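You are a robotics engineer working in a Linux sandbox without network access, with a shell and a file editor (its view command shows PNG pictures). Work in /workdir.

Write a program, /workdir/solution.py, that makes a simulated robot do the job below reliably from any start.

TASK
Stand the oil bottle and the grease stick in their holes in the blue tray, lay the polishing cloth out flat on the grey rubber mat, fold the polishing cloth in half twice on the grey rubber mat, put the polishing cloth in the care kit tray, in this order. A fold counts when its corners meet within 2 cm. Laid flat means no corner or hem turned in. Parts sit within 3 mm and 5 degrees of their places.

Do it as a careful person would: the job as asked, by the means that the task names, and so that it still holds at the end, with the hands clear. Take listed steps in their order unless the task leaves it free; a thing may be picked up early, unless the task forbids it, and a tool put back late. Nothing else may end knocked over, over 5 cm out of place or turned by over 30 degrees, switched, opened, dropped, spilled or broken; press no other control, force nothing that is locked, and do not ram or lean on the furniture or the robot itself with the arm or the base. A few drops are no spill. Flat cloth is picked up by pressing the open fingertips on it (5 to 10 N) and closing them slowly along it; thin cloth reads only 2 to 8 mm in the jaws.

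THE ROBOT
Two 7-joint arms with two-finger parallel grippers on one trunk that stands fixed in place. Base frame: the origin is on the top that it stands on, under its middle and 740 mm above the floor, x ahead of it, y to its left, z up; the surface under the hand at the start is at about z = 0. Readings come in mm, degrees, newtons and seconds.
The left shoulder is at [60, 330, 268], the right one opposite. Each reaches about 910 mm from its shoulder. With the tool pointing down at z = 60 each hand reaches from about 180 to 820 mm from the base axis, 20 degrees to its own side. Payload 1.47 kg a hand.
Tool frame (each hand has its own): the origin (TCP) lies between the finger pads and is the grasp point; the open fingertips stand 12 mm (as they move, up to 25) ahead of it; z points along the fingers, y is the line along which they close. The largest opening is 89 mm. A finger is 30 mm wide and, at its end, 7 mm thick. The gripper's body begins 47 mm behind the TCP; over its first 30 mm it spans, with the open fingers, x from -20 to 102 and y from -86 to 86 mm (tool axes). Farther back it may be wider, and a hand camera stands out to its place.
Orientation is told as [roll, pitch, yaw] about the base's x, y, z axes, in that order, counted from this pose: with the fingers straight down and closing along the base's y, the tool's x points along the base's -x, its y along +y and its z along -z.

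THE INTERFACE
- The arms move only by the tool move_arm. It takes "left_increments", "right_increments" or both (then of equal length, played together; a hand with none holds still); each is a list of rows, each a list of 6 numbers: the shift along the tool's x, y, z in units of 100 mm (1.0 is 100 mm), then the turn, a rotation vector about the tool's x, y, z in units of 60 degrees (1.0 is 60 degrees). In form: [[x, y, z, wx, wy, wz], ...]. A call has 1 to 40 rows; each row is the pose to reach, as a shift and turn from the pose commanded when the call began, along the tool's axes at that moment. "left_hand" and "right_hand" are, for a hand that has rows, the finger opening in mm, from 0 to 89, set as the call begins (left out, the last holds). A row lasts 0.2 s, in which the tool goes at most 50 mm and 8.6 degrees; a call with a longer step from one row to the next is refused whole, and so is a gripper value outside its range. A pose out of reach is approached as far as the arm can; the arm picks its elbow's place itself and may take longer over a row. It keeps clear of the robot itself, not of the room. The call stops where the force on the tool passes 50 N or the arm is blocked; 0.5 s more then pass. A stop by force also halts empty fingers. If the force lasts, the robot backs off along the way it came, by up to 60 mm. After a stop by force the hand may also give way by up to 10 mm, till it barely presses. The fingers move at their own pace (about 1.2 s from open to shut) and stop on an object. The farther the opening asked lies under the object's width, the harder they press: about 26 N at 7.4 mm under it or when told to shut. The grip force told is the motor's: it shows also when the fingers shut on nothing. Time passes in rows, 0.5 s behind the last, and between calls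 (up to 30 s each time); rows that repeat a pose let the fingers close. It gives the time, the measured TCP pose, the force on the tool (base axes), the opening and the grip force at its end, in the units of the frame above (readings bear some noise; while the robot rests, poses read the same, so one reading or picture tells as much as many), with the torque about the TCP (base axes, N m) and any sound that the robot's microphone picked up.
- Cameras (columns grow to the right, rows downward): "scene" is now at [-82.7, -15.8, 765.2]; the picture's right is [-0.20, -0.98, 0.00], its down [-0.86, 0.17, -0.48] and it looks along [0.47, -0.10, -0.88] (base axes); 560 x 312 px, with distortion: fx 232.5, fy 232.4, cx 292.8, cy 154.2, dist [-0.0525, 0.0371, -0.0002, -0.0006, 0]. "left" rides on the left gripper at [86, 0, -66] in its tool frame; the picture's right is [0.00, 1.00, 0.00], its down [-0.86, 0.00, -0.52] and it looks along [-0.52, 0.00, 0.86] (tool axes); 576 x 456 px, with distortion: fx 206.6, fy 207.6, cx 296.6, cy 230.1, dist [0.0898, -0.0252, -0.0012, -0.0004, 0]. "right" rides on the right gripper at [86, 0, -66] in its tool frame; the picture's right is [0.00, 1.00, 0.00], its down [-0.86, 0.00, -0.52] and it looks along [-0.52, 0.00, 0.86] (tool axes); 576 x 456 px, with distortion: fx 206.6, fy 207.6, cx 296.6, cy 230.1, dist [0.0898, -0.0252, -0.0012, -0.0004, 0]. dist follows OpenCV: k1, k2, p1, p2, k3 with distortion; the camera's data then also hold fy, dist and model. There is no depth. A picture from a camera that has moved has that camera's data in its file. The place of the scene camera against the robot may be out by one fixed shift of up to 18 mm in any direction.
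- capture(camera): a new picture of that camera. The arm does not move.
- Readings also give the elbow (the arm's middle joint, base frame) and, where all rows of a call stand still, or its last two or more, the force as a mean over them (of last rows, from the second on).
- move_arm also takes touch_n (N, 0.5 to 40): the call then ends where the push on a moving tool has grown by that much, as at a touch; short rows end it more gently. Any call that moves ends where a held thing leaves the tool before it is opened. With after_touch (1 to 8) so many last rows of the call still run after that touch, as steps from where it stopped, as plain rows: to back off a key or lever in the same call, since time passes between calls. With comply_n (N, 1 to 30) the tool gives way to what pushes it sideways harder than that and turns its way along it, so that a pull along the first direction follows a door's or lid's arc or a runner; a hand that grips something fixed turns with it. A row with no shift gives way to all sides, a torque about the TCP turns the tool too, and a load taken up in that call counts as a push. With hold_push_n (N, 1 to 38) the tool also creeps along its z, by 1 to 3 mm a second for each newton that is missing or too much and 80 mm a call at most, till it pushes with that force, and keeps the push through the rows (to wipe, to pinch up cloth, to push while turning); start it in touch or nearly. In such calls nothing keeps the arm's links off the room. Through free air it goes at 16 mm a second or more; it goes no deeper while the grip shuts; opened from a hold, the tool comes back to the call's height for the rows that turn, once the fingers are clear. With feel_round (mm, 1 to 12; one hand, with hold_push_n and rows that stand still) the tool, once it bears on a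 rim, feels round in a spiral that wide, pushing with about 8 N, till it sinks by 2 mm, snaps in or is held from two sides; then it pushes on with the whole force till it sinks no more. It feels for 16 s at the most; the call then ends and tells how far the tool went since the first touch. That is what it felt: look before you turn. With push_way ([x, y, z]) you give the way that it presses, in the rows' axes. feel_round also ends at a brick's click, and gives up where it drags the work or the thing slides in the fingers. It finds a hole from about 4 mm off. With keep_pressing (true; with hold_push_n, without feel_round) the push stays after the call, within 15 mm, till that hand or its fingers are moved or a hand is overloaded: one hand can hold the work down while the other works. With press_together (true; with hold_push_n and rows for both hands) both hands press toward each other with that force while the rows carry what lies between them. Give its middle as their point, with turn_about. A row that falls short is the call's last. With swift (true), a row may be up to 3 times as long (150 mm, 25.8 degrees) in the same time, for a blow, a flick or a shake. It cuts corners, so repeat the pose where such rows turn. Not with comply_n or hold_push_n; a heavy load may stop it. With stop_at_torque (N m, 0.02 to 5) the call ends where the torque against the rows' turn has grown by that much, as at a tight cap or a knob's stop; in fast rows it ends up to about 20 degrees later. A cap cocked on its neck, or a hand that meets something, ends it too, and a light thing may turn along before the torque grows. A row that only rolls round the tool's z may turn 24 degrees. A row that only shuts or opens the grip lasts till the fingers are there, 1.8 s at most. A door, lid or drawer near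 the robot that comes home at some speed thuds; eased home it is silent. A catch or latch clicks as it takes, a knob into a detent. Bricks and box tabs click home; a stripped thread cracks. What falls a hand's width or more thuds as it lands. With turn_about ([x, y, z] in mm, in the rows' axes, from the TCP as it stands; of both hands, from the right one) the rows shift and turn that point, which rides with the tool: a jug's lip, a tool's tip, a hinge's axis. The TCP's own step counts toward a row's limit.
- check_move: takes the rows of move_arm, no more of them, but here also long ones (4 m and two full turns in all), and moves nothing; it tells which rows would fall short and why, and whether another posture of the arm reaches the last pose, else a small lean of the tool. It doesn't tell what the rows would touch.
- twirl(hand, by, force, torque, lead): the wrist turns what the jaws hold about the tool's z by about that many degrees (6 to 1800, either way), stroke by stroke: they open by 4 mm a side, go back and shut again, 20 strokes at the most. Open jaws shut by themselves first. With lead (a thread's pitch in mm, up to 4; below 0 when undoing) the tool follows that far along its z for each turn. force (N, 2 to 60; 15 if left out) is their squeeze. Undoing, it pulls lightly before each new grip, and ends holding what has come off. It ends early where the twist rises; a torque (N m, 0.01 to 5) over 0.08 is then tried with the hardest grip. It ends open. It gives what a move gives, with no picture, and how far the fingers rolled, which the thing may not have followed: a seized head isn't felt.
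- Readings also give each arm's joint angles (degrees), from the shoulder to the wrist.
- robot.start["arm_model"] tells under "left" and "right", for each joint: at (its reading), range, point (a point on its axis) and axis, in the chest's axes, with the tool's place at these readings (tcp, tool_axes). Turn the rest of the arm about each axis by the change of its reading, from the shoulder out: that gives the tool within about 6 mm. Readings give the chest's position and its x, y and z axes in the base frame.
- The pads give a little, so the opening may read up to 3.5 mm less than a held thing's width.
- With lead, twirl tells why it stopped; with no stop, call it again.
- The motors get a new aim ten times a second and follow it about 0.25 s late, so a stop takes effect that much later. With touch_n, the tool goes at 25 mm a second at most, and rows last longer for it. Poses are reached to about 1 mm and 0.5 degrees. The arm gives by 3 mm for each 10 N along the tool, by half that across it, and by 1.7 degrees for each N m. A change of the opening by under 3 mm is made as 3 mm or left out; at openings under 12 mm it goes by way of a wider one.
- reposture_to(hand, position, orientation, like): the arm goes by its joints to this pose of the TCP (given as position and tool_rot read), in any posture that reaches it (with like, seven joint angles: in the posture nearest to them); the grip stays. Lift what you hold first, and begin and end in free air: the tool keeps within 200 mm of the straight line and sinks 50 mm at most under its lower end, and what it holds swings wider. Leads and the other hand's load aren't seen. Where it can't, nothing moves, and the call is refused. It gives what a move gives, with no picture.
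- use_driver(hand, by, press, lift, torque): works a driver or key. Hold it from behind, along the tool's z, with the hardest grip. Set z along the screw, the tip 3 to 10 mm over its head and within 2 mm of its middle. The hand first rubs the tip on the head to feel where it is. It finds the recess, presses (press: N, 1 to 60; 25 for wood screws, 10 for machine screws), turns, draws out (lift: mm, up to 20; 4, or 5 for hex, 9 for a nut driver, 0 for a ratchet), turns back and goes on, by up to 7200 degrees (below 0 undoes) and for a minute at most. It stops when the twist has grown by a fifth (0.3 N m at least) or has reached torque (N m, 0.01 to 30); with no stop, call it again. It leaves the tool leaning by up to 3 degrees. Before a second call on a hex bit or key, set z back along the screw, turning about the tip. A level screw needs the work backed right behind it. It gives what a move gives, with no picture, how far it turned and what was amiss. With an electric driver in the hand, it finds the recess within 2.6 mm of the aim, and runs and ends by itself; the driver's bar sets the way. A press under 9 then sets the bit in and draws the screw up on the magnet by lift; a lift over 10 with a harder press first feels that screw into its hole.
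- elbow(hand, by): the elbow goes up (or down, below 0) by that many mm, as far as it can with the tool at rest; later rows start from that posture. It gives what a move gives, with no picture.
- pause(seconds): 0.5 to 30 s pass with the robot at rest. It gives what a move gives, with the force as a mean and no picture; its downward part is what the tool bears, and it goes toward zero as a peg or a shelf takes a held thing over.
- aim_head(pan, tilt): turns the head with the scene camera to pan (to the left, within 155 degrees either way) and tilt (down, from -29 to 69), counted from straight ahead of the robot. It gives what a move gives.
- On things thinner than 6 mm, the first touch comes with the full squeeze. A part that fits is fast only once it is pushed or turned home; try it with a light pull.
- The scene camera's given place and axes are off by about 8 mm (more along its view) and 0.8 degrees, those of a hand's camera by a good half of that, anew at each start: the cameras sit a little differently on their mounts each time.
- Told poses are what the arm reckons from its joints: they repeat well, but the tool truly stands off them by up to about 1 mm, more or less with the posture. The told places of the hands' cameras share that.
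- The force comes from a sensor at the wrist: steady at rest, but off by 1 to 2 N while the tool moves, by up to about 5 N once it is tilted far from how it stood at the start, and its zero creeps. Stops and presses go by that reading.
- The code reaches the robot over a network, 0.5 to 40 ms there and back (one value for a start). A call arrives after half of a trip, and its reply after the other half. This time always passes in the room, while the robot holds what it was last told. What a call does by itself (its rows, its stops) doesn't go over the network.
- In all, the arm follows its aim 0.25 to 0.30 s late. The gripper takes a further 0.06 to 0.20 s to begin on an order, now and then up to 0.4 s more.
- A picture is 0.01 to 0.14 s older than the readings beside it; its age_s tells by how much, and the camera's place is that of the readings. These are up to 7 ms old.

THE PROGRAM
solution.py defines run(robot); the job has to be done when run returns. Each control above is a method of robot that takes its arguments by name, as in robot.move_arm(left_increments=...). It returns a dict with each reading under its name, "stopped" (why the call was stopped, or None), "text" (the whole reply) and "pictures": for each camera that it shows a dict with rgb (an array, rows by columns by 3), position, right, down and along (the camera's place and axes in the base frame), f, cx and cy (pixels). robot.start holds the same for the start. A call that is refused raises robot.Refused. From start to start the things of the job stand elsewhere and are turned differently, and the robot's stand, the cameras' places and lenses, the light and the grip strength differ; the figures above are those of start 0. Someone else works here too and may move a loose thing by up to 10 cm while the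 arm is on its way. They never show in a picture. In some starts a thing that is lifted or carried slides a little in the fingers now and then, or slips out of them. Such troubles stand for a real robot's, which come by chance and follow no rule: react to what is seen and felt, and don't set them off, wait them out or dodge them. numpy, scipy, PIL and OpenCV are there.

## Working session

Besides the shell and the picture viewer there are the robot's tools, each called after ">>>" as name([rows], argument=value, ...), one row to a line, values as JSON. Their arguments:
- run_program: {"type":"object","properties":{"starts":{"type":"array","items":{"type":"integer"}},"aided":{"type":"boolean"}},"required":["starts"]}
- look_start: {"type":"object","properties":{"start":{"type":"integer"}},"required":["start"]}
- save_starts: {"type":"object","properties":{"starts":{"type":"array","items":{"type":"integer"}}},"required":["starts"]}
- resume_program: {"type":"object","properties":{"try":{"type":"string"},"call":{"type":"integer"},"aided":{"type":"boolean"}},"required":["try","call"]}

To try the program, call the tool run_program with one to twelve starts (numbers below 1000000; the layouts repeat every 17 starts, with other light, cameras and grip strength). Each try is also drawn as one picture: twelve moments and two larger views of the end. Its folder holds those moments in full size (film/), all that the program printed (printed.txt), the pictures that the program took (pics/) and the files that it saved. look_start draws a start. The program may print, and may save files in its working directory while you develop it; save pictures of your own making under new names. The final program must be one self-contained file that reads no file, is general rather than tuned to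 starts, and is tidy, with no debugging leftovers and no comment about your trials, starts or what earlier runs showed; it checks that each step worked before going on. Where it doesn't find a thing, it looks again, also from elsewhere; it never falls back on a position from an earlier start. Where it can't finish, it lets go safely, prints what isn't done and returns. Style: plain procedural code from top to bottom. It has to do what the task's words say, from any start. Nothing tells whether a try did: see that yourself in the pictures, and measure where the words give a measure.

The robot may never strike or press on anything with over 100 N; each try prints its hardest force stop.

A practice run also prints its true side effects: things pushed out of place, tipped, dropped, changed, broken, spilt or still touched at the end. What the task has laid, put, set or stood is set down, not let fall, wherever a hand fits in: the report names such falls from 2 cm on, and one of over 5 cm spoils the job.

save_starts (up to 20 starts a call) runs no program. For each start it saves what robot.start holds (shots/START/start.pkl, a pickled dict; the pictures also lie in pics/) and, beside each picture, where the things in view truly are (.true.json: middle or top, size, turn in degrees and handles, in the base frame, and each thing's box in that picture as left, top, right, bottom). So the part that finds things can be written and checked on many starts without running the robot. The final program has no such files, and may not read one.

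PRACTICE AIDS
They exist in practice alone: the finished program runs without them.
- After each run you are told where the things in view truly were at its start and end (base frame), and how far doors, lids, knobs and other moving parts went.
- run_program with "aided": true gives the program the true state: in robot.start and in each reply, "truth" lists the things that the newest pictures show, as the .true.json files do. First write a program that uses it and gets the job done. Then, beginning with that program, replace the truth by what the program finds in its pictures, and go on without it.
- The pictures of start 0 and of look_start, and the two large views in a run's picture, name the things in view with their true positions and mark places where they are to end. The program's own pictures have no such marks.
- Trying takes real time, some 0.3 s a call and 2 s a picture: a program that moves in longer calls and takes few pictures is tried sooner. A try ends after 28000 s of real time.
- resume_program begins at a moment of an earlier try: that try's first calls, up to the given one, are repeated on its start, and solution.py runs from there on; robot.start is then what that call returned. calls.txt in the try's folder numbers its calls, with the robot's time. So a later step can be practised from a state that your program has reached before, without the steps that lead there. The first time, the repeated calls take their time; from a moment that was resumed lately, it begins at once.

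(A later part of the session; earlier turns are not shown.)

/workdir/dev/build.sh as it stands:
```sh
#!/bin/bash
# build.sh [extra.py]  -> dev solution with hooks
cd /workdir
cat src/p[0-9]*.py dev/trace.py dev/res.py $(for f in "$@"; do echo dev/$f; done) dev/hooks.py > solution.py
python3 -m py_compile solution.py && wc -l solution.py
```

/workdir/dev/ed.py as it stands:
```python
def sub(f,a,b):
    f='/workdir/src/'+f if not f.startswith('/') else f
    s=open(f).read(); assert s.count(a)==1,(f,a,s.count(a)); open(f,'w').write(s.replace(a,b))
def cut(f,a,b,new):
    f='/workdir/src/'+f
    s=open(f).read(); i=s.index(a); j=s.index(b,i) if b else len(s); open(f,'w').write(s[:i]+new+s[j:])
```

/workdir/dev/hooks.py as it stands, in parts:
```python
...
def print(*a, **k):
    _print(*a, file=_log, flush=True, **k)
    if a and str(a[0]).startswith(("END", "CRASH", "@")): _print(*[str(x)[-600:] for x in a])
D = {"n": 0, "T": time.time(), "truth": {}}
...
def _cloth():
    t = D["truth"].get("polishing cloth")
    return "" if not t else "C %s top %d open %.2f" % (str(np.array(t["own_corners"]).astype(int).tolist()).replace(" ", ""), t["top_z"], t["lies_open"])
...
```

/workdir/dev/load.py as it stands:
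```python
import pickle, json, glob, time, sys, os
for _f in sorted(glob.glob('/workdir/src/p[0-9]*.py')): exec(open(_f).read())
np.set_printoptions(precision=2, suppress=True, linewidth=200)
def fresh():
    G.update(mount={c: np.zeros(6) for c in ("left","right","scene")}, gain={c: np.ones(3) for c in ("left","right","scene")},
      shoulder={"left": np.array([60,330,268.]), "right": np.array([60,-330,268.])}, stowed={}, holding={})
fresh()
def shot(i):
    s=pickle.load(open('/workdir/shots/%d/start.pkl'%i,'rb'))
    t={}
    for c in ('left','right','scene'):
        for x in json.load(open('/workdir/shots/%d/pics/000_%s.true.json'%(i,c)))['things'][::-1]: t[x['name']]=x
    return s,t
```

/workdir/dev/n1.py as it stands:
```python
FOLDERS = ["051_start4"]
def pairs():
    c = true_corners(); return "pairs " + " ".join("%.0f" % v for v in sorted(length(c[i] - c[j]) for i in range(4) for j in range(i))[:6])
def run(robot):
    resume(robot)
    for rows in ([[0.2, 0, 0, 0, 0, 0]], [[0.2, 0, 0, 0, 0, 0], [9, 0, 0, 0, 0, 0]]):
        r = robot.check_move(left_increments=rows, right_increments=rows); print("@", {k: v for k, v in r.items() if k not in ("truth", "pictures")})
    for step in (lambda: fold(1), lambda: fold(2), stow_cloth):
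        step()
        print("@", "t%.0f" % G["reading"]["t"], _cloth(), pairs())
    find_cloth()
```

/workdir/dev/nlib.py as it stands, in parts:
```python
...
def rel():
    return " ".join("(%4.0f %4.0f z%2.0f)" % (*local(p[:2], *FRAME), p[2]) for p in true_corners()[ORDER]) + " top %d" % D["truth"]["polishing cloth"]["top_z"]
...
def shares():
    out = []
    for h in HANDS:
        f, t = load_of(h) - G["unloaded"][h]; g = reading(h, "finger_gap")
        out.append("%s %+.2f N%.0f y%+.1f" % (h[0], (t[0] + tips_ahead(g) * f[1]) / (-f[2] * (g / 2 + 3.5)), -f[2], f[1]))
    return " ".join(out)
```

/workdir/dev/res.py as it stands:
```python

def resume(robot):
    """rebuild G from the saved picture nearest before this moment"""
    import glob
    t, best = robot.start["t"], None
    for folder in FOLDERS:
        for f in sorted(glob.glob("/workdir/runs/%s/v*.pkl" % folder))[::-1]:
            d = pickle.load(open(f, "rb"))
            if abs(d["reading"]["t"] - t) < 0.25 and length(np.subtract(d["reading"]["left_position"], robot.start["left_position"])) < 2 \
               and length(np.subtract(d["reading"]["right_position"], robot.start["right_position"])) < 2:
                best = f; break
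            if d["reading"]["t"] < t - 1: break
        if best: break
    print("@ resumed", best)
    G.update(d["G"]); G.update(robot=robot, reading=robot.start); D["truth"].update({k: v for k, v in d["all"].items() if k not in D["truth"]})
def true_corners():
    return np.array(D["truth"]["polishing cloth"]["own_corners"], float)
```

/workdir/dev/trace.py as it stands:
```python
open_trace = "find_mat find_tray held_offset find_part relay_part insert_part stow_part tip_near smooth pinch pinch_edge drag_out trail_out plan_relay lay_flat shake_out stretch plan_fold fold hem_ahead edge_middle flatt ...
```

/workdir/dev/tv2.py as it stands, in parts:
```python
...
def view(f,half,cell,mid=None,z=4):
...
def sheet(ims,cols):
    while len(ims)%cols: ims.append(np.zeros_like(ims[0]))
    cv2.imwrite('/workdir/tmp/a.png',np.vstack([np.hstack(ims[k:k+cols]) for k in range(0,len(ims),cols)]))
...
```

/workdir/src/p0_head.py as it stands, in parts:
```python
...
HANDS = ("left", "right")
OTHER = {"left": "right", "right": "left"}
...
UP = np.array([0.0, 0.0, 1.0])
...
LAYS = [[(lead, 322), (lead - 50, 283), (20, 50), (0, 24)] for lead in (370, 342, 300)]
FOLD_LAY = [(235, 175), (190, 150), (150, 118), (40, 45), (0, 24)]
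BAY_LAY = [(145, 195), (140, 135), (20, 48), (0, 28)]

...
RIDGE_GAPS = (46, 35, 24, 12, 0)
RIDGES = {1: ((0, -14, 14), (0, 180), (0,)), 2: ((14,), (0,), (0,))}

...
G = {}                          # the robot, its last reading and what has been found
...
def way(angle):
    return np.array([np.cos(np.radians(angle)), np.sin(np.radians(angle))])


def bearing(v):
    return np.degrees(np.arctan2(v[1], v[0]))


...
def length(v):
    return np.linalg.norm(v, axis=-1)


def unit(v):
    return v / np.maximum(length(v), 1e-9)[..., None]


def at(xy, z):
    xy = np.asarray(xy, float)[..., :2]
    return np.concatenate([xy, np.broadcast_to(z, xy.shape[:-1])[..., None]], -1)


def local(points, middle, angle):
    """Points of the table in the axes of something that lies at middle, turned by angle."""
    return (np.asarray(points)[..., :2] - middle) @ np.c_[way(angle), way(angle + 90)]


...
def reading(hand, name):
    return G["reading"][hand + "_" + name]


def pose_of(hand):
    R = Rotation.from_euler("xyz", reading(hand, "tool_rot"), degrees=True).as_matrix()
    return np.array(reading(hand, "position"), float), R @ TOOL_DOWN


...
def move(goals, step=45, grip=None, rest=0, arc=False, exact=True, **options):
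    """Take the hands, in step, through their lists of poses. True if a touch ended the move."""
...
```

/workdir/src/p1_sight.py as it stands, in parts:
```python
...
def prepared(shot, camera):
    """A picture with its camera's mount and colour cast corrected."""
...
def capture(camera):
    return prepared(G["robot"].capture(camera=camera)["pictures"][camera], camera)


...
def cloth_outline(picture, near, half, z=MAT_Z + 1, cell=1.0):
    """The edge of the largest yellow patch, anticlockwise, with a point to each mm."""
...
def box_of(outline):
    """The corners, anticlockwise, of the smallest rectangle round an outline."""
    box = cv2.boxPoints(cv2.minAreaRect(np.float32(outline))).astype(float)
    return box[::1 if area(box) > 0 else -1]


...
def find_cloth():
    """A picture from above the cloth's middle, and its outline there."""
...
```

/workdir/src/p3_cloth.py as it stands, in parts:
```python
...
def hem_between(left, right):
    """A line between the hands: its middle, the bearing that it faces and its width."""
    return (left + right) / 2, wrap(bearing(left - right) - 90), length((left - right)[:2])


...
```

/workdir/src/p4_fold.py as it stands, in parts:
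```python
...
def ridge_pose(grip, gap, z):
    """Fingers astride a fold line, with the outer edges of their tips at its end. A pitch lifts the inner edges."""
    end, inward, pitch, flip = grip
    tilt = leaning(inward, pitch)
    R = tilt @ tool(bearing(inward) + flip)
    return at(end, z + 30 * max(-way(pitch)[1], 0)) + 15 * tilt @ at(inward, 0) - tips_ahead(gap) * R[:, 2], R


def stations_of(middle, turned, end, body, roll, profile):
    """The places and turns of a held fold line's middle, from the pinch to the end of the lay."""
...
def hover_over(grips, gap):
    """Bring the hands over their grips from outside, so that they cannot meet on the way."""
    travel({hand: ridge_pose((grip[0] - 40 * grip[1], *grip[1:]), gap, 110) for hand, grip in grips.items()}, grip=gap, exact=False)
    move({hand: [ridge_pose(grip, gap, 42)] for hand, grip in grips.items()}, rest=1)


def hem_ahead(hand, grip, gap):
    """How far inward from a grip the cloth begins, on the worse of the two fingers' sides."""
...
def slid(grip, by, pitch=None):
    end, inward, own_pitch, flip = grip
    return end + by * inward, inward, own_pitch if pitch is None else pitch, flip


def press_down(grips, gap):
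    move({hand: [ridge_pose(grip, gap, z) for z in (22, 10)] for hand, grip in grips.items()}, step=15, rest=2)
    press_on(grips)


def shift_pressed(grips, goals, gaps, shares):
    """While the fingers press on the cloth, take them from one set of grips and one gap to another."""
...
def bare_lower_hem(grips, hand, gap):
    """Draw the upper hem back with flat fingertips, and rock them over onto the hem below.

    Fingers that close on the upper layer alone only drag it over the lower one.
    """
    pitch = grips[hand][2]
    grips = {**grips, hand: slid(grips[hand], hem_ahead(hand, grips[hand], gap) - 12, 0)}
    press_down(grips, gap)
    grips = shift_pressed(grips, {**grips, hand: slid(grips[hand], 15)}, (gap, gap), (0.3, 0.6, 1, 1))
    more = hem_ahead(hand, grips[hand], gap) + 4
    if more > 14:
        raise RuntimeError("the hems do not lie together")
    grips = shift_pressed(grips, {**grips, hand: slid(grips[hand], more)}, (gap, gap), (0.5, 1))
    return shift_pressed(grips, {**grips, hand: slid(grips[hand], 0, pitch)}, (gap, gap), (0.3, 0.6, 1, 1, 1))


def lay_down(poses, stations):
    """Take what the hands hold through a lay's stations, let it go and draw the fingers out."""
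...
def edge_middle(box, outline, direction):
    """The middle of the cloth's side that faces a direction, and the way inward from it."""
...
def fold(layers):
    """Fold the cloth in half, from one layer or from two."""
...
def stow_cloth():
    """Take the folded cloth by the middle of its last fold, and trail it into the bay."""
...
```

```bash
cd /workdir; grep -vE "^ *\[|edge_middle" runs/069_start4/log.txt | cut -c1-280 | sed -n '24,80p'; ls runs/069_start4/*.pkl; cut -c1-80 runs/069_start4/calls.txt | tail -64 | awk 'NR%1==0' | grep -n capture
```

```text
  294.9 move_arm<lay_down | l [644.9  27.  100.5] [   0    0 -150] F[ 0  0 -1] g35.5/0 | r [ 395.3 -118.4  101.8] [   0    0 -150] F[1 0 0] g35.9/0  C [[597,163,4],[595,158,4],[301,-3,6],[305,1,10]] top 15 open 0.52
>> fold (1) -> None (cpu 1.6, real 71)
@ t295 C [[597,163,4],[595,158,4],[301,-3,6],[305,1,10]] top 15 open 0.52 pairs 5 7 330 334 335 339
  295.9 move_arm<travel | r [ 395.3 -118.9  150.6] [   0    0 -150] F[0 0 0] g35.9/0  
  298.8 move_arm<travel | r [ 405.6 -489.4  299.1] [  0   0 152] F[0 0 0] g88.7/0  
  299.9 move_arm<travel | l [645.3  26.2 150.3] [   0    0 -150] F[ 0  0 -1] g35.5/0  
  301.6 move_arm<travel | l [541.7  32.9 345.7] [   0    0 -150] F[0 0 0] g88.7/0  
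  PIC v004_l_look_at_cloth-find_cloth-lying
@ lying [ 7.  7. 13. 13.] 0.9554875219935774
>> plan_fold ((([444.4  83.2], [524.4 -63.7])), 2) -> ({left: ([444.4  83.2], [ 0.5 -0.9], 14, 0), right: ([524.4 -63.7], [-0.5  0.9], 14, 0)}, (([484.4   9.8   3. ], <(3, 3)>), ([484.4   9.8 178. ], <(3, 3)>), ([430.1  -7.4 178. ], <(3, 3)>), ([374.3 -25.  178. ], <(3, 3)>), ([3
  305.8 move_arm<travel | l [429.5 111.1 136.5] [  0 -14 -62] F[0 0 0] g45.6/0 | r [539.8 -91.8 135.7] [  0 -14 118] F[ 0  0 -1] g45.6/0  
  306.9 move_arm<hover_over | l [448.   75.   67.8] [  0 -14 -61] F[1 0 0] g45.6/0 | r [519.8 -55.7  68.6] [  0 -14 119] F[ 0  0 -1] g45.6/0  C [[597,163,4],[595,158,4],[301,-3,6],[305,1,10]] top 15 open 0.52
  PIC v005_l_hem_ahead-bare_lower_hem-fold
>> hem_ahead (left, ([444.4  83.2], [ 0.5 -0.9], 14, 0), 46) -> 0.00 (cpu 0.0, real 86)
  308.5 move_arm<press_down | l [446.1  80.5  34.3] [  0   0 -61] F[0 0 0] g45.6/0 | r [519.9 -54.4  36.8] [  0 -14 119] F[ 0  0 -1] g45.6/0  C [[597,163,4],[595,158,4],[301,-3,6],[305,1,10]] top 15 open 0.52
  310.3 move_arm<press_on | l [446.8  80.4  28.9] [  0   0 -61] F[-3  2  9] g46.4/2 | r [519.4 -52.7  30.4] [  0 -14 118] F[-3 -4 10] g46.7/2  C [[597,163,4],[595,158,4],[301,-2,6],[305,1,10]] top 16 open 0.52
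  311.2 move_arm<work_pressed | l [446.8  80.4  28.9] [  0   0 -61] F[-3  2  9] g46.4/2 | r [520.2 -52.   30.6] [  0 -14 118] F[-2 -2  8] g46.7/2  C [[597,163,4],[595,158,4],[301,-3,6],[305,1,10]] top 16 open 0.52
  312.6 move_arm<work_pressed | l [454.1  69.1  28.6] [  0   0 -61] F[-3  4  9] g46.4/2 | r [520.2 -51.9  30.6] [  0 -14 118] F[-2 -3  9] g46.7/3  C [[596,162,5],[595,158,4],[301,-2,6],[309,3,10]] top 16 open 0.51
  PIC v006_l_hem_ahead-bare_lower_hem-fold
>> hem_ahead (left, ([445.8  80.6], [ 0.5 -0.9], 0, 0), 46) -> -1.50 (cpu 0.0, real 101)
  313.6 move_arm<work_pressed | l [455.4  66.8  28.7] [  0   0 -61] F[-2  4  9] g46.4/1 | r [520.2 -51.9  30.6] [  0 -14 118] F[-2 -3  9] g46.7/3  C [[595,162,5],[595,158,4],[301,-2,6],[310,4,10]] top 16 open 0.51
  315.1 move_arm<work_pressed | l [452.9  70.8  30. ] [  0 -14 -62] F[-2  3 10] g46.4/1 | r [520.5 -51.8  30.5] [  1 -14 118] F[-2 -2  9] g46.7/2  C [[595,161,5],[595,158,4],[301,-2,6],[310,4,10]] top 19 open 0.51
  316.6 move_arm<work_pressed | l [455.4  72.3  30.9] [  1 -14 -61] F[2 3 7] g34.8/2 | r [522.1 -51.2  31.9] [  0 -14 118] F[ 1 -1  9] g35.5/3  C [[594,161,5],[594,157,4],[303,-1,6],[314,2,10]] top 21 open 0.51
  318.1 move_arm<work_pressed | l [455.6  71.4  31.3] [  1 -14 -61] F[2 3 8] g24.3/3 | r [521.  -51.8  32.4] [  1 -14 118] F[-1 -2 10] g24.9/4  C [[592,153,7],[589,154,4],[308,2,6],[319,4,10]] top 45 open 0.47
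  319.7 move_arm<work_pressed | l [454.5  69.5  31.6] [  1 -15 -62] F[0 1 9] g10.4/0 | r [520.6 -51.3  32.6] [  1 -14 118] F[-1 -1 10] g12.0/2  C [[583,149,8],[580,152,4],[313,8,6],[327,10,10]] top 45 open 0.43
  321.3 move_arm<work_pressed | l [454.9  69.7  31.8] [  1 -14 -61] F[1 1 9] g3.2/28 | r [520.3 -50.3  32.3] [  1 -14 119] F[-2  0 10] g4.4/28  C [[580,149,8],[576,151,4],[314,8,6],[327,10,10]] top 45 open 0.42
  325.2 move_arm<lay_down | l [299.9  26.1 200.9] [  0 -14 -75] F[ 1 -2  0] g2.9/29 | r [ 337.8 -113.2  200.1] [  1 -14 105] F[ 0  2 -1] g2.1/28  C [[304,27,28],[290,35,27],[272,40,24],[275,19,36]] top 194 open 0.09
  328.8 move_arm<lay_down | l [528.5  86.1  53.9] [  0 -14 -75] F[ 0 -1  0] g2.9/28 | r [566.8 -51.9  55.4] [  0 -14 105] F[ 0  0 -1] g2.1/28  C [[404,49,4],[398,54,5],[380,62,5],[395,47,13]] top 49 open 0.25
  330.5 move_arm<release | l [528.5  86.1  53.9] [  0 -14 -75] F[0 0 0] g35.9/0 | r [566.6 -52.8  55.3] [  0 -14 105] F[ 0  0 -1] g35.9/0  C [[404,49,4],[398,54,5],[380,62,5],[394,47,13]] top 35 open 0.27
  331.5 move_arm<lay_down | l [524.4  97.3 102.2] [  0 -14 -75] F[0 0 0] g35.9/0 | r [569.2 -64.  103.7] [  0 -14 105] F[ 0  0 -1] g35.9/0  C [[404,49,4],[398,54,5],[380,62,5],[394,47,13]] top 35 open 0.27
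>> fold (2) -> None (cpu 1.1, real 174)
@ t332 C [[404,49,4],[398,54,5],[380,62,5],[394,47,13]] top 35 open 0.27 pairs 8 11 14 20 22 27
  332.4 move_arm<travel | r [569.7 -64.2 150.6] [  0 -14 105] F[0 0 0] g35.9/0  
  336.0 move_arm<travel | r [ 402.5 -490.6  298.4] [ 0  0 76] F[0 0 0] g88.7/0  
  336.9 move_arm<travel | l [524.8  97.8 149.6] [  0 -14 -75] F[0 0 0] g35.9/0  
  339.4 move_arm<travel | l [732.6 287.5 305.5] [  6  -2 -75] F[0 0 0] g88.7/0  
  PIC v007_l_find_tray-stow_cloth
>> find_tray () -> None (cpu 0.9, real 182)
  342.8 move_arm<travel | l [476.5  60.  346.5] [  0   0 -75] F[ 0  0 -1] g88.7/0  
  PIC v008_l_look_at_cloth-find_cloth-lying
@ lying [ 9.  9. 13. 13.] 0.9575164543421472
  345.4 move_arm<travel | l [563.5  16.7  92.8] [  0   0 -75] F[ 0  0 -1] g45.6/0  
  346.8 move_arm<stow_cloth | l [565.8  18.7  37.9] [ -5   0 -75] F[ 0  0 -1] g45.6/0  C [[404,49,4],[398,54,5],[380,62,5],[394,47,13]] top 35 open 0.27
  348.5 move_arm<stow_cloth | l [566.1  18.8  28.5] [ -5   0 -75] F[-2  1  7] g46.4/2  C [[404,49,4],[398,54,5],[380,62,5],[394,47,13]] top 31 open 0.27
  349.4 move_arm<stow_cloth | l [563.4  18.1  30.3] [ -7   0 -76] F[4 2 5] g32.5/2  C [[404,49,4],[398,53,5],[384,62,6],[398,48,13]] top 31 open 0.27
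  351.0 move_arm<stow_cloth | l [554.4  15.7  30.4] [-12   0 -75] F[3 2 6] g18.1/1  C [[404,49,4],[398,53,5],[384,63,6],[397,48,13]] top 31 open 0.26
  352.5 move_arm<stow_cloth | l [549.7  14.   32.1] [-15   0 -75] F[3 1 8] g7.6/24  C [[403,49,4],[395,52,5],[381,62,4],[393,47,12]] top 32 open 0.25
  359.3 move_arm<lay_down | l [813.2 269.9 216.7] [-30  -1 135] F[ 1  0 -1] g4.0/28  C [[865,228,41],[867,231,40],[876,229,37],[867,244,49]] top 209 open 0.08
  362.2 move_arm<lay_down | l [711.7 171.2  56.2] [-30   0 135] F[1 0 0] g4.0/28  C [[836,188,5],[859,219,5],[869,219,7],[861,229,14]] top 49 open 0.24
  364.0 move_arm<release | l [711.7 171.3  56.4] [-30   0 135] F[1 0 0] g35.9/0  C [[836,188,5],[859,219,5],[870,219,7],[861,229,14]] top 40 open 0.25
  364.9 move_arm<lay_down | l [693.7 153.8  98.9] [-30   0 135] F[ 1 -1 -1] g35.9/0  C [[836,188,5],[859,219,5],[870,220,7],[861,229,14]] top 31 open 0.25
>> stow_cloth () -> None (cpu 1.3, real 263)
@ t365 C [[836,188,5],[859,219,5],[870,220,7],[861,229,14]] top 31 open 0.25 pairs 11 14 15 39 47 49
  365.9 move_arm<travel | l [694.3 153.3 150.7] [-30   0 135] F[1 0 0] g35.9/0  
  369.0 move_arm<travel | l [720.7 185.3 345.1] [-8 -5 46] F[0 0 0] g88.7/0  
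  PIC v009_l_look_at_cloth-find_cloth
END C [[836,188,5],[859,219,5],[870,220,7],[861,229,14]] top 31 open 0.25 r [616 278  53] t0 g [712 374  38] t0 real 269
runs/069_start4/v001_l_look_at_cloth-find_cloth-lying.pkl
runs/069_start4/v002_l_hem_ahead-fold.pkl
runs/069_start4/v003_r_hem_ahead-fold.pkl
runs/069_start4/v004_l_look_at_cloth-find_cloth-lying.pkl
runs/069_start4/v005_l_hem_ahead-bare_lower_hem-fold.pkl
runs/069_start4/v006_l_hem_ahead-bare_lower_hem-fold.pkl
runs/069_start4/v007_l_find_tray-stow_cloth.pkl
runs/069_start4/v008_l_look_at_cloth-find_cloth-lying.pkl
runs/069_start4/v009_l_look_at_cloth-find_cloth.pkl
2:139 265.2 s capture
6:143 267.1 s capture
9:146 273.9 s capture
10:147 273.9 s capture
26:163 301.6 s capture
29:166 306.9 s capture
34:171 312.6 s capture
49:186 339.4 s capture
51:188 342.8 s capture
64:201 369.1 s capture
```

```bash
cd /workdir; python3 - <<'EOF'
import sys; sys.argv=['x']
exec(open('dev/tv2.py').read())
import glob
f=lambda n:glob.glob('runs/069_start4/v%03d*.pkl'%n)[0]
a=view(f(4),200,1); b=view(f(8),120,0.6,mid=(487,5),z=8); c=view(f(9),160,0.8,mid=(767,223),z=8)
d=cv2.resize(pickle.load(open(f(6),'rb'))['pic']['rgb'][140:340,196:396,::-1],(401,401),interpolation=cv2.INTER_CUBIC)
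sheet([a,d,b,c],4)
EOF
```

```text
(no output)
```

View /workdir/tmp/a.png

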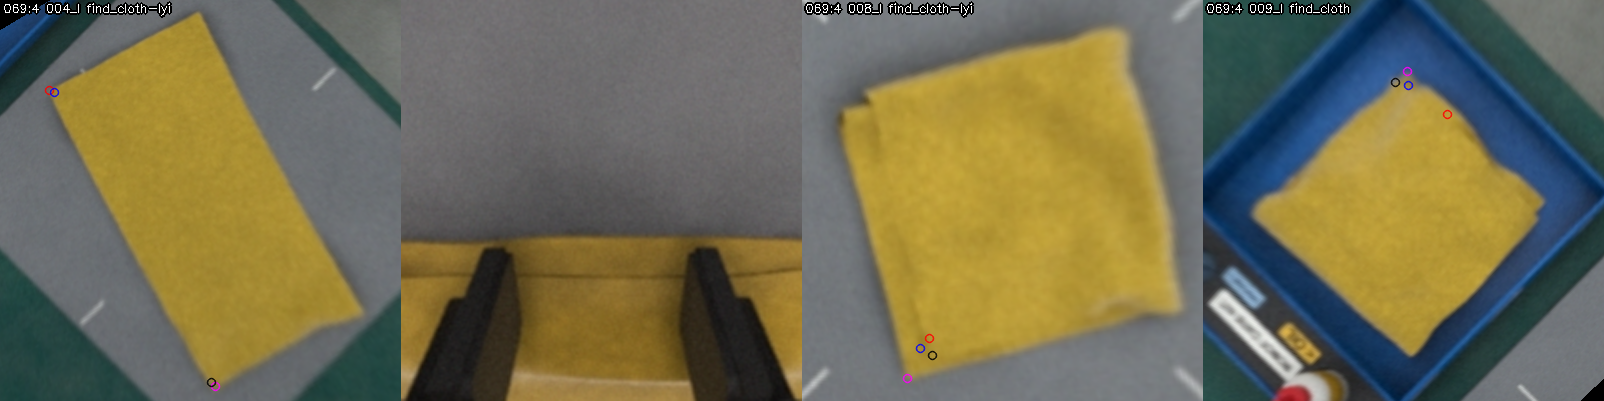

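```bash
cd /workdir; cat > tmp/e.py <<'EOF'
exec(open('dev/ed.py').read())
sub('p0_head.py','FOLD_LAY = [(235, 175), (190, 150), (150, 118), (40, 45), (0, 24)]','FOLD_LAY = [(235, 175), (190, 150), (150, 118), (55, 45), (18, 20), (0, 12)]')
sub('p0_head.py','BAY_LAY = [(145, 195), (140, 135), (20, 48), (0, 28)]','BAY_LAY = [(205, 200), (200, 175), (150, 145), (105, 105), (30, 45), (0, 22)]')
sub('p0_head.py','2: ((14,), (0,), (0,))}','2: ((20,), (0,), (0,))}')
sub('p4_fold.py','hem_ahead(hand, grips[hand], gap) - 12, 0)','hem_ahead(hand, grips[hand], gap) - 6, 0)')
sub('p4_fold.py','slid(grips[hand], 15)}','slid(grips[hand], 10)}')
sub('p4_fold.py','hem_ahead(hand, grips[hand], gap) + 4','hem_ahead(hand, grips[hand], gap) + 3')
EOF
python3 tmp/e.py; cat > dev/n3.py <<'EOF'
FOLDERS = ["069_start4"]
def pairs():
    c = true_corners(); return "pairs " + " ".join("%.0f" % v for v in sorted(length(c[i] - c[j]) for i in range(4) for j in range(i))[:6])
def spread(body):
    c = true_corners(); l = local(c, c[:, :2].mean(0), bearing(body))
    return " ".join("(%3.0f %3.0f z%2.0f)" % (*p, z) for p, z in zip(l, c[:, 2])) + " top %d " % D["truth"]["polishing cloth"]["top_z"] + pairs()
def run(robot):
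    resume(robot)
    fold(2); print("@ fold2", spread(G["body"]))
    stow_cloth(); print("@ tray", spread(way(45)), _cloth())
    find_cloth()
EOF
dev/build.sh n3.py
```

```text
1730 solution.py
```

>>> resume_program(try="069_start4", call=163, aided=true)

```text
start 4: the program ran to its end; ended at 359 s after 35 calls; force stops 0; side effects: ck cloth is still touched; picture: runs/070_start4/film.png
truly, at the start (base frame, mm): rail oil bottle middle [424.0, -268.0, 47.0], turned 171.0 degrees; grease stick middle [254.0, -351.0, 32.0], turned 160.0 degrees; polishing cloth middle [185.0, -189.0, 21.0], its own corners [[85.0, -235.0, 1.0], [143.0, -126.0, 1.0], [287.0, -209.0, 1.0], [263.0, -322.0, 1.0]], 32% lying open; grey rubber mat top [491.0, 4.0, 3.0], turned 45.0 degrees; care kit tray top [767.0, 223.0, 4.0], turned 45.0 degrees
truly, at the end (base frame, mm): rail oil bottle middle [616.0, 278.0, 53.0], turned -119.0 degrees; grease stick middle [712.0, 374.0, 38.0], turned -105.0 degrees; polishing cloth middle [711.0, 182.0, 97.0], its own corners [[797.0, 206.0, 42.0], [636.0, 99.0, 7.0], [598.0, 121.0, 7.0], [803.0, 217.0, 44.0]], 15% lying open; grey rubber mat top [491.0, 4.0, 3.0], turned 45.0 degrees; care kit tray top [767.0, 223.0, 4.0], turned 45.0 degrees; care kit tray middle [746.0, 244.0, 15.0], turned 45.0 degrees
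@ resumed /workdir/runs/069_start4/v004_l_look_at_cloth-find_cloth-lying.pkl
@ lying [ 7.  7. 13. 13.] 0.954883112708019
@ fold2 (-10  18 z 4) (  2   2 z 4) (  6 -14 z 7) (  2  -6 z11) top 36 pairs 10 10 16 21 28 36
@ lying [14. 14. 14. 14.] 0.9050063609254368
CRASH    ~~~~~~~~~~^^
  File "solution.py", line 1717, in _w
    try: out = f(*a, **k)
               ~^^^^^^^^^
  File "solution.py", line 1588, in stow_cloth
    lay_down({"left": pose}, stations)
    ~~~~~~~~^^^^^^^^^^^^^^^^^^^^^^^^^^
  File "solution.py", line 1519, in lay_down
    move({hand: course[1:5] for hand, course in courses.items()}, step=30, rest=2)
    ~~~~^^^^^^^^^^^^^^^^^^^^^^^^^^^^^^^^^^^^^^^^^^^^^^^^^^^^^^^^^^^^^^^^^^^^^^^^^^
  File "solution.py", line 278, in move
    raise RuntimeError("the %s hand fell short of its aim" % hand)
RuntimeError: the left hand fell short of its aim

END C [[797,206,42],[636,99,7],[598,121,7],[803,217,44]] top 217 open 0.15 r [616 278  53] t0 g [712 374  38] t0 real 332
```

```bash
cd /workdir; grep -vE "^ *\[|edge_middle" runs/070_start4/log.txt | cut -c1-330 | sed -n '6,50p' | grep -v travel; python3 - <<'EOF'
import sys; sys.argv=['x']
exec(open('dev/tv2.py').read())
import glob
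f=lambda n:glob.glob('runs/070_start4/v%03d*.pkl'%n)[0]
b=view(f(5),120,0.6,mid=(487,5),z=8)
d=cv2.resize(pickle.load(open(f(3),'rb'))['pic']['rgb'][140:340,196:396,::-1],(401,401),interpolation=cv2.INTER_CUBIC)
sheet([d,b],2)
EOF
```

```text
  308.0 move_arm<hover_over | l [447.3  77.3  69.1] [  0 -20 -62] F[0 0 1] g45.6/0 | r [522.6 -58.8  69.5] [  0 -20 118] F[ 0  0 -1] g45.6/0  C [[597,163,4],[595,158,4],[301,-3,6],[305,1,10]] top 15 open 0.52
  PIC v002_l_hem_ahead-bare_lower_hem-fold
>> hem_ahead (left, ([445.   83.3], [ 0.5 -0.9], 20, 0), 46) -> -0.12 (cpu 0.0, real 120)
  309.8 move_arm<press_down | l [449.2  75.6  33.4] [  0   0 -61] F[0 0 0] g45.6/0 | r [521.3 -56.1  36.9] [  0 -20 118] F[ 0  0 -1] g45.6/0  C [[597,163,4],[595,158,4],[301,-3,6],[305,1,10]] top 15 open 0.52
  311.5 move_arm<press_on | l [449.9  75.6  28.8] [  0   0 -61] F[-3  2  8] g46.4/2 | r [520.9 -54.3  31.4] [  0 -20 118] F[-2 -4  9] g46.4/2  C [[597,163,4],[595,158,4],[301,-2,6],[305,1,10]] top 16 open 0.52
  312.5 move_arm<work_pressed | l [450.   75.6  28.7] [  0   0 -61] F[-4  2 10] g46.7/2 | r [520.9 -54.3  31.4] [  0 -20 118] F[-2 -4  9] g46.4/2  C [[597,163,4],[595,158,4],[301,-2,6],[305,1,10]] top 16 open 0.52
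  313.4 move_arm<work_pressed | l [449.6  75.6  28.9] [  0   0 -61] F[-2  1  8] g46.0/1 | r [521.2 -54.1  31.3] [  0 -20 118] F[-1 -3  8] g46.7/2  C [[597,163,4],[595,158,4],[301,-3,6],[305,1,10]] top 16 open 0.52
  314.8 move_arm<work_pressed | l [455.   68.1  28.6] [  0   0 -61] F[-2  3  9] g46.4/1 | r [521.3 -54.   31.3] [  0 -20 118] F[-1 -3  8] g46.7/3  C [[597,162,4],[595,158,4],[301,-2,6],[308,2,9]] top 13 open 0.51
  PIC v003_l_hem_ahead-bare_lower_hem-fold
>> hem_ahead (left, ([446.9  79.9], [ 0.5 -0.9], 0, 0), 46) -> -2.62 (cpu 0.0, real 149)
  315.8 move_arm<work_pressed | l [455.   68.1  28.6] [  0   0 -61] F[-2  3  9] g46.4/2 | r [521.4 -53.9  31.3] [  0 -20 118] F[-2 -3  8] g46.7/3  C [[597,162,4],[595,158,4],[301,-2,6],[308,2,9]] top 13 open 0.51
  317.3 move_arm<work_pressed | l [451.5  74.3  30.7] [  0 -20 -61] F[-1  2 10] g46.4/2 | r [521.7 -54.1  31.4] [  0 -20 118] F[-2 -4 10] g46.7/2  C [[597,161,5],[595,158,4],[301,-2,6],[308,2,9]] top 15 open 0.51
  318.8 move_arm<work_pressed | l [452.6  74.5  31.5] [  0 -20 -62] F[1 2 8] g35.1/3 | r [522.2 -52.3  32.5] [  0 -20 119] F[ 0 -1  7] g35.5/1  C [[595,158,6],[592,157,4],[302,-4,6],[315,-1,10]] top 17 open 0.50
  319.8 move_arm<work_pressed | l [452.3  74.   32. ] [  0 -20 -61] F[2 0 8] g24.9/3 | r [522.  -52.6  33.3] [  1 -20 119] F[ 0 -1  9] g24.9/4  C [[589,157,5],[586,156,4],[306,-1,6],[319,2,10]] top 19 open 0.49
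  321.2 move_arm<work_pressed | l [453.5  74.2  32.1] [  0 -20 -61] F[ 1  2 10] g13.7/4 | r [519.9 -50.9  33.3] [  1 -20 119] F[-4  0 12] g14.4/6  C [[586,153,8],[582,154,4],[315,11,6],[328,13,9]] top 31 open 0.45
  322.7 move_arm<work_pressed | l [453.3  74.   32. ] [  0 -20 -61] F[3 1 7] g5.1/6 | r [522.6 -49.5  34.2] [  0 -20 119] F[1 3 8] g2.9/28  C [[584,150,10],[581,151,4],[319,7,7],[332,8,9]] top 32 open 0.44
  326.7 move_arm<lay_down | l [299.   29.3 204.5] [  0 -20 -75] F[ 2 -6  0] g2.9/28 | r [ 336.4 -114.2  201.3] [  0 -20 105] F[-1  6 -1] g2.1/28  C [[314,17,29],[298,31,23],[287,46,23],[282,37,35]] top 193 open 0.09
  330.3 move_arm<lay_down | l [526.3  88.1  43.3] [  0 -20 -75] F[ 0 -4  2] g3.2/28 | r [565.5 -54.3  43.5] [  0 -20 105] F[-1  4  0] g2.1/28  C [[400,38,4],[384,51,4],[375,64,7],[382,57,10]] top 32 open 0.25
  332.4 move_arm<release | l [526.4  88.1  43.3] [ -1 -20 -75] F[0 0 1] g35.9/0 | r [565.5 -54.   43.5] [  0 -20 105] F[ 1  0 -1] g35.5/0  C [[400,38,4],[384,51,4],[376,65,7],[382,58,11]] top 36 open 0.26
  333.4 move_arm<lay_down | l [522.3 107.3  88.1] [  0 -20 -75] F[0 0 0] g35.9/0 | r [572.  -74.4  89.3] [  0 -20 105] F[ 0  0 -1] g35.9/0  C [[400,38,4],[384,51,4],[376,65,7],[382,58,11]] top 36 open 0.27
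>> fold (2) -> None (cpu 1.1, real 254)
@ fold2 (-10  18 z 4) (  2   2 z 4) (  6 -14 z 7) (  2  -6 z11) top 36 pairs 10 10 16 21 28 36
  PIC v004_l_find_tray-stow_cloth
>> find_tray () -> None (cpu 0.9, real 264)
  PIC v005_l_look_at_cloth-find_cloth-lying
@ lying [14. 14. 14. 14.] 0.9050063609254368
  348.7 move_arm<stow_cloth | l [561.2   7.2  37.8] [ -5   0 -79] F[ 0  0 -1] g45.6/0  C [[400,38,4],[384,51,4],[376,65,7],[382,58,11]] top 36 open 0.27
  350.4 move_arm<stow_cloth | l [562.7   7.7  28.1] [ -5   0 -79] F[0 2 6] g46.4/1  C [[400,38,4],[384,51,4],[376,65,6],[382,58,11]] top 38 open 0.27
  351.4 move_arm<stow_cloth | l [557.7   6.8  30. ] [ -7   0 -79] F[4 2 5] g33.2/3  C [[400,38,4],[384,51,4],[376,65,6],[383,58,11]] top 36 open 0.27
  353.0 move_arm<stow_cloth | l [548.9   4.5  30.6] [-12   0 -80] F[3 1 6] g18.1/1  C [[400,38,4],[384,51,4],[376,65,6],[383,58,11]] top 36 open 0.26
  354.5 move_arm<stow_cloth | l [543.4   0.1  34.3] [-16   0 -79] F[ 1 -3 11] g2.9/28  C [[400,38,4],[384,51,4],[376,65,6],[387,59,11]] top 38 open 0.24
  359.2 move_arm<lay_down | l [740.4 206.6 223.4] [   0    0 -170] F[ 0  0 -1] g2.5/28  C [[797,206,42],[636,99,7],[598,121,7],[803,217,44]] top 217 open 0.15
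     TEXT ['left hand out of reach, approached as far as the arm can: row 21 (row 21: the arm is stretched; short by 23.0 mm and 7.0 degrees)'] [13.7, 60.8, -14.4, 25.1, 12.4, 94.9, 17.8] [23.2, -26.6, -39.2, 124.0, -17.1, 77.8, 85.2]
!! stow_cloth raised the left hand fell short of its aim
CRASH Traceback (most recent call last):
  File "solution.py", line 1726, in run
    try: _run(_Robot(robot))
         ~~~~^^^^^^^^^^^^^^^
```

View /workdir/tmp/a.png

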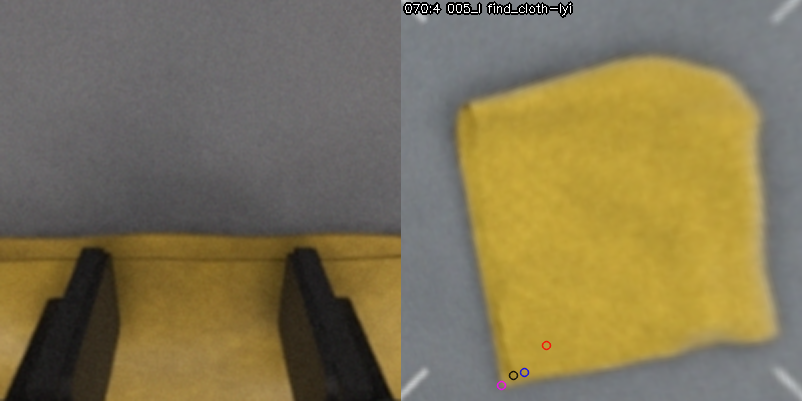

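```bash
cd /workdir; cat >> dev/nlib.py <<'EOF'
def spread(body):
    c = true_corners(); l = local(c, c[:, :2].mean(0), bearing(body))
    return " ".join("(%3.0f %3.0f z%2.0f)" % (*p, z) for p, z in zip(l, c[:, 2])) + " top %d " % D["truth"]["polishing cloth"]["top_z"] + pairs()
def try_second(pitches=(20, 20), m0=6, over=3, spine_in=2, gaps=RIDGE_GAPS, pics=False, slack=2, lay=None, roll=0, off=0):
    global FRAME, ORDER
    picture = prepared(D["pic"], "left"); outline = cloth_outline(picture, G["cloth"], 420); box = box_of(outline)
    ends = {h: edge_middle(box, outline, a * G["body"])[0] for h, a in zip(HANDS, (1, -1))}
    centre, facing, _ = hem_between(*ends.values()); FRAME = (centre, facing); ORDER = np.arange(4)
    ends["right"] = ends["right"] + off * way(facing)
    grips = {h: (ends[h], unit(ends[OTHER[h]] - ends[h]), p, 0) for h, p in zip(HANDS, pitches)}
    hover_over(grips, gaps[0]); gap = gaps[0]
    grips = {"right": slid(grips["right"], spine_in), "left": slid(grips["left"], hem_ahead("left", grips["left"], gap) - m0, 0)}
    press_down(grips, gap)
    grips = shift_pressed(grips, {**grips, "left": slid(grips["left"], m0 + over + 1)}, (gap, gap), (0.3, 0.6, 1, 1))
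    more = hem_ahead("left", grips["left"], gap) + over
    grips = shift_pressed(grips, {**grips, "left": slid(grips["left"], more)}, (gap, gap), (0.5, 1))
    grips = shift_pressed(grips, {**grips, "left": slid(grips["left"], 0, pitches[0])}, (gap, gap), (0.3, 0.6, 1, 1, 1))
    print("rocked", rel())
    if pics: capture("left"); capture("right")
    for pair in itertools.pairwise(gaps):
        shift_pressed(grips, grips, pair, (0.5, 1)); print(pair[1], rel(), shares())
        if pics: capture("left"); capture("right")
    poses = {h: (pose_of(h)[0] + at(slack / 2 * grips[h][1], 0), ridge_pose(grips[h], 0, 0)[1]) for h in HANDS}
    move({h: [(p + 175 * UP, R)] for h, (p, R) in poses.items()}, step=30, rest=2)
    if pics: capture("left"); capture("right")
    print("@ hang", spread(way(facing)), [reading(h, "finger_gap") for h in HANDS], np.round(reading("left", "contact_force")))
    if lay:
        body = -way(facing) if roll <= 0 else way(facing); stations = stations_of(centre, 0, centre - (57 if roll <= 0 else 10) * body, body, abs(roll), lay)
        lay_down(poses, stations); print("@ laid", spread(body)); G["cloth"], G["body"], G["folds"] = centre + (0 if roll <= 0 else 47) * body, body, 2
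        find_cloth()
EOF
sed -i 's/    G.update(d\["G"\]); G.update(robot=robot/    D["pic"] = d["pic"]; G.update(d["G"]); G.update(robot=robot/' dev/res.py
cat > dev/n2.py <<'EOF'
FOLDERS = ["069_start4"]
def run(robot):
    resume(robot); try_second(pics=True)
EOF
dev/build.sh nlib.py n2.py; cat > dev/zoom.py <<'EOF'
# zoom.py files (alternating left/right) -> tmp/a.png, contrast-enhanced crops round the fingertips
import sys,pickle,cv2,numpy as np
ims=[]
for f in sys.argv[1:]:
    im=pickle.load(open(f,'rb'))['pic']['rgb'][195:365,211:381,::-1]; im=cv2.resize(im,None,fx=1.5,fy=1.5,interpolation=cv2.INTER_CUBIC)
    lab=cv2.cvtColor(im,cv2.COLOR_BGR2LAB); lab[...,0]=cv2.createCLAHE(2.5,(3,3)).apply(lab[...,0]); ims.append(cv2.cvtColor(lab,cv2.COLOR_LAB2BGR))
cv2.imwrite('/workdir/tmp/a.png',np.vstack([np.hstack(ims[0::2]),np.hstack(ims[1::2])]))
EOF
```

```text
1785 solution.py
```

>>> resume_program(try="069_start4", call=163, aided=true)

```text
start 4: the program ran to its end; ended at 323 s after 27 calls; force stops 0; side effects: ck cloth is still touched; picture: runs/071_start4/film.png
truly, at the start (base frame, mm): rail oil bottle middle [424.0, -268.0, 47.0], turned 171.0 degrees; grease stick middle [254.0, -351.0, 32.0], turned 160.0 degrees; polishing cloth middle [185.0, -189.0, 21.0], its own corners [[85.0, -235.0, 1.0], [143.0, -126.0, 1.0], [287.0, -209.0, 1.0], [263.0, -322.0, 1.0]], 32% lying open; grey rubber mat top [491.0, 4.0, 3.0], turned 45.0 degrees; care kit tray top [767.0, 223.0, 4.0], turned 45.0 degrees
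truly, at the end (base frame, mm): rail oil bottle middle [616.0, 278.0, 53.0], turned -119.0 degrees; grease stick middle [712.0, 374.0, 38.0], turned -105.0 degrees; polishing cloth middle [475.0, 15.0, 96.0], its own corners [[445.0, 74.0, 27.0], [439.0, 74.0, 24.0], [414.0, 100.0, 26.0], [415.0, 90.0, 40.0]], 9% lying open; grey rubber mat top [491.0, 4.0, 3.0], turned 45.0 degrees; care kit tray top [767.0, 223.0, 4.0], turned 45.0 degrees; care kit tray middle [746.0, 244.0, 15.0], turned 45.0 degrees
@ resumed /workdir/runs/069_start4/v004_l_look_at_cloth-find_cloth-lying.pkl
@ hang ( 10 -17 z27) (  4 -14 z24) ( -5  20 z26) ( -9  11 z40) top 191 pairs 7 17 33 36 36 40 [3.6, 1.5] [0. 0. 0.]
END C [[445,74,27],[439,74,24],[414,100,26],[415,90,40]] top 191 open 0.09 r [616 278  53] t0 g [712 374  38] t0 real 99
```

```bash
cd /workdir; grep -E "^(rocked|[0-9]+ \()" runs/071_start4/log.txt; python3 dev/zoom.py $(ls runs/071_start4/v*.pkl | tail -12)
```

```text
rocked ( 170   79 z 5) ( 168   76 z 4) (-167   77 z 6) (-157   78 z 9) top 14
35 ( 169   75 z 8) ( 166   76 z 4) (-166   76 z 6) (-153   72 z10) top 18 l -0.24 N9 y+3.8 r -0.23 N8 y-0.0
24 ( 164   77 z 5) ( 162   78 z 4) (-160   78 z 6) (-148   75 z10) top 20 l +0.18 N11 y+4.2 r +0.04 N10 y+0.3
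12 ( 157   75 z 5) ( 155   79 z 4) (-153   79 z 6) (-141   75 z10) top 23 l +0.70 N10 y+4.1 r -0.86 N13 y+5.2
0 ( 153   74 z 6) ( 151   77 z 4) (-151   75 z 6) (-138   71 z10) top 22 l +1.06 N10 y+1.9 r +0.72 N9 y+1.0
```

View /workdir/tmp/a.png

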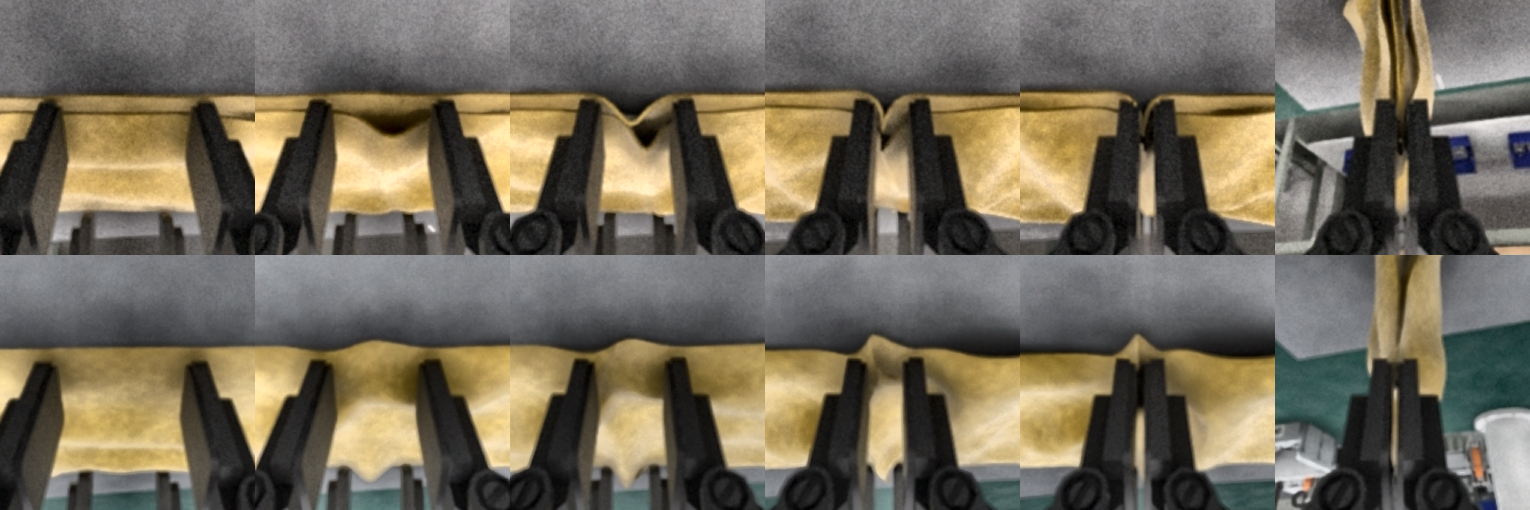

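```bash
cd /workdir; cat > dev/n2.py <<'EOF'
FOLDERS = ["069_start4"]
def run(robot):
    resume(robot); try_second((20, 0), spine_in=-6, pics=True)
EOF
dev/build.sh nlib.py n2.py
```

```text
1785 solution.py
```

>>> resume_program(try="069_start4", call=163, aided=true)

```text
start 4: the program ran to its end; ended at 322 s after 26 calls; force stops 0; side effects: ck cloth is still touched; picture: runs/072_start4/film.png
truly, at the start (base frame, mm): rail oil bottle middle [424.0, -268.0, 47.0], turned 171.0 degrees; grease stick middle [254.0, -351.0, 32.0], turned 160.0 degrees; polishing cloth middle [185.0, -189.0, 21.0], its own corners [[85.0, -235.0, 1.0], [143.0, -126.0, 1.0], [287.0, -209.0, 1.0], [263.0, -322.0, 1.0]], 32% lying open; grey rubber mat top [491.0, 4.0, 3.0], turned 45.0 degrees; care kit tray top [767.0, 223.0, 4.0], turned 45.0 degrees
truly, at the end (base frame, mm): rail oil bottle middle [616.0, 278.0, 53.0], turned -119.0 degrees; grease stick middle [712.0, 374.0, 38.0], turned -105.0 degrees; polishing cloth middle [486.0, 10.0, 105.0], its own corners [[460.0, 78.0, 27.0], [449.0, 78.0, 25.0], [443.0, 78.0, 25.0], [440.0, 68.0, 36.0]], 8% lying open; grey rubber mat top [491.0, 4.0, 3.0], turned 45.0 degrees; care kit tray top [767.0, 223.0, 4.0], turned 45.0 degrees; care kit tray middle [746.0, 244.0, 15.0], turned 45.0 degrees
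@ resumed /workdir/runs/069_start4/v004_l_look_at_cloth-find_cloth-lying.pkl
@ hang ( 12  -4 z27) (  2   2 z25) ( -3   5 z25) (-11  -3 z36) top 195 pairs 6 11 15 17 17 24 [4.0, 2.5] [0. 0. 1.]
END C [[460,78,27],[449,78,25],[443,78,25],[440,68,36]] top 195 open 0.08 r [616 278  53] t0 g [712 374  38] t0 real 101
```

```bash
cd /workdir; sed -i 's/try_second(.*/try_second((20, 8), spine_in=7, pics=True)/' dev/n2.py; dev/build.sh nlib.py n2.py
```

```text
1785 solution.py
```

>>> resume_program(try="069_start4", call=163, aided=true)

```text
start 4: the program ran to its end; ended at 323 s after 27 calls; force stops 0; side effects: ck cloth is still touched; picture: runs/073_start4/film.png
truly, at the start (base frame, mm): rail oil bottle middle [424.0, -268.0, 47.0], turned 171.0 degrees; grease stick middle [254.0, -351.0, 32.0], turned 160.0 degrees; polishing cloth middle [185.0, -189.0, 21.0], its own corners [[85.0, -235.0, 1.0], [143.0, -126.0, 1.0], [287.0, -209.0, 1.0], [263.0, -322.0, 1.0]], 32% lying open; grey rubber mat top [491.0, 4.0, 3.0], turned 45.0 degrees; care kit tray top [767.0, 223.0, 4.0], turned 45.0 degrees
truly, at the end (base frame, mm): rail oil bottle middle [616.0, 278.0, 53.0], turned -119.0 degrees; grease stick middle [712.0, 374.0, 38.0], turned -105.0 degrees; polishing cloth middle [484.0, 10.0, 103.0], its own corners [[451.0, 77.0, 25.0], [443.0, 73.0, 24.0], [434.0, 72.0, 22.0], [437.0, 66.0, 33.0]], 9% lying open; grey rubber mat top [491.0, 4.0, 3.0], turned 45.0 degrees; care kit tray top [767.0, 223.0, 4.0], turned 45.0 degrees; care kit tray middle [746.0, 244.0, 15.0], turned 45.0 degrees
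@ resumed /workdir/runs/069_start4/v004_l_look_at_cloth-find_cloth-lying.pkl
@ hang ( 11  -0 z25) (  2   0 z24) ( -6   3 z22) ( -7  -3 z33) top 191 pairs 9 9 13 13 18 20 [3.2, 2.1] [0. 0. 1.]
END C [[451,77,25],[443,73,24],[434,72,22],[437,66,33]] top 191 open 0.09 r [616 278  53] t0 g [712 374  38] t0 real 113
```

```bash
cd /workdir; python3 dev/zoom.py $(paste -d' ' <(ls runs/072_start4/v*_r_*.pkl | tail -6) <(ls runs/073_start4/v*_r_*.pkl | tail -6))
```

```text
(no output)
```

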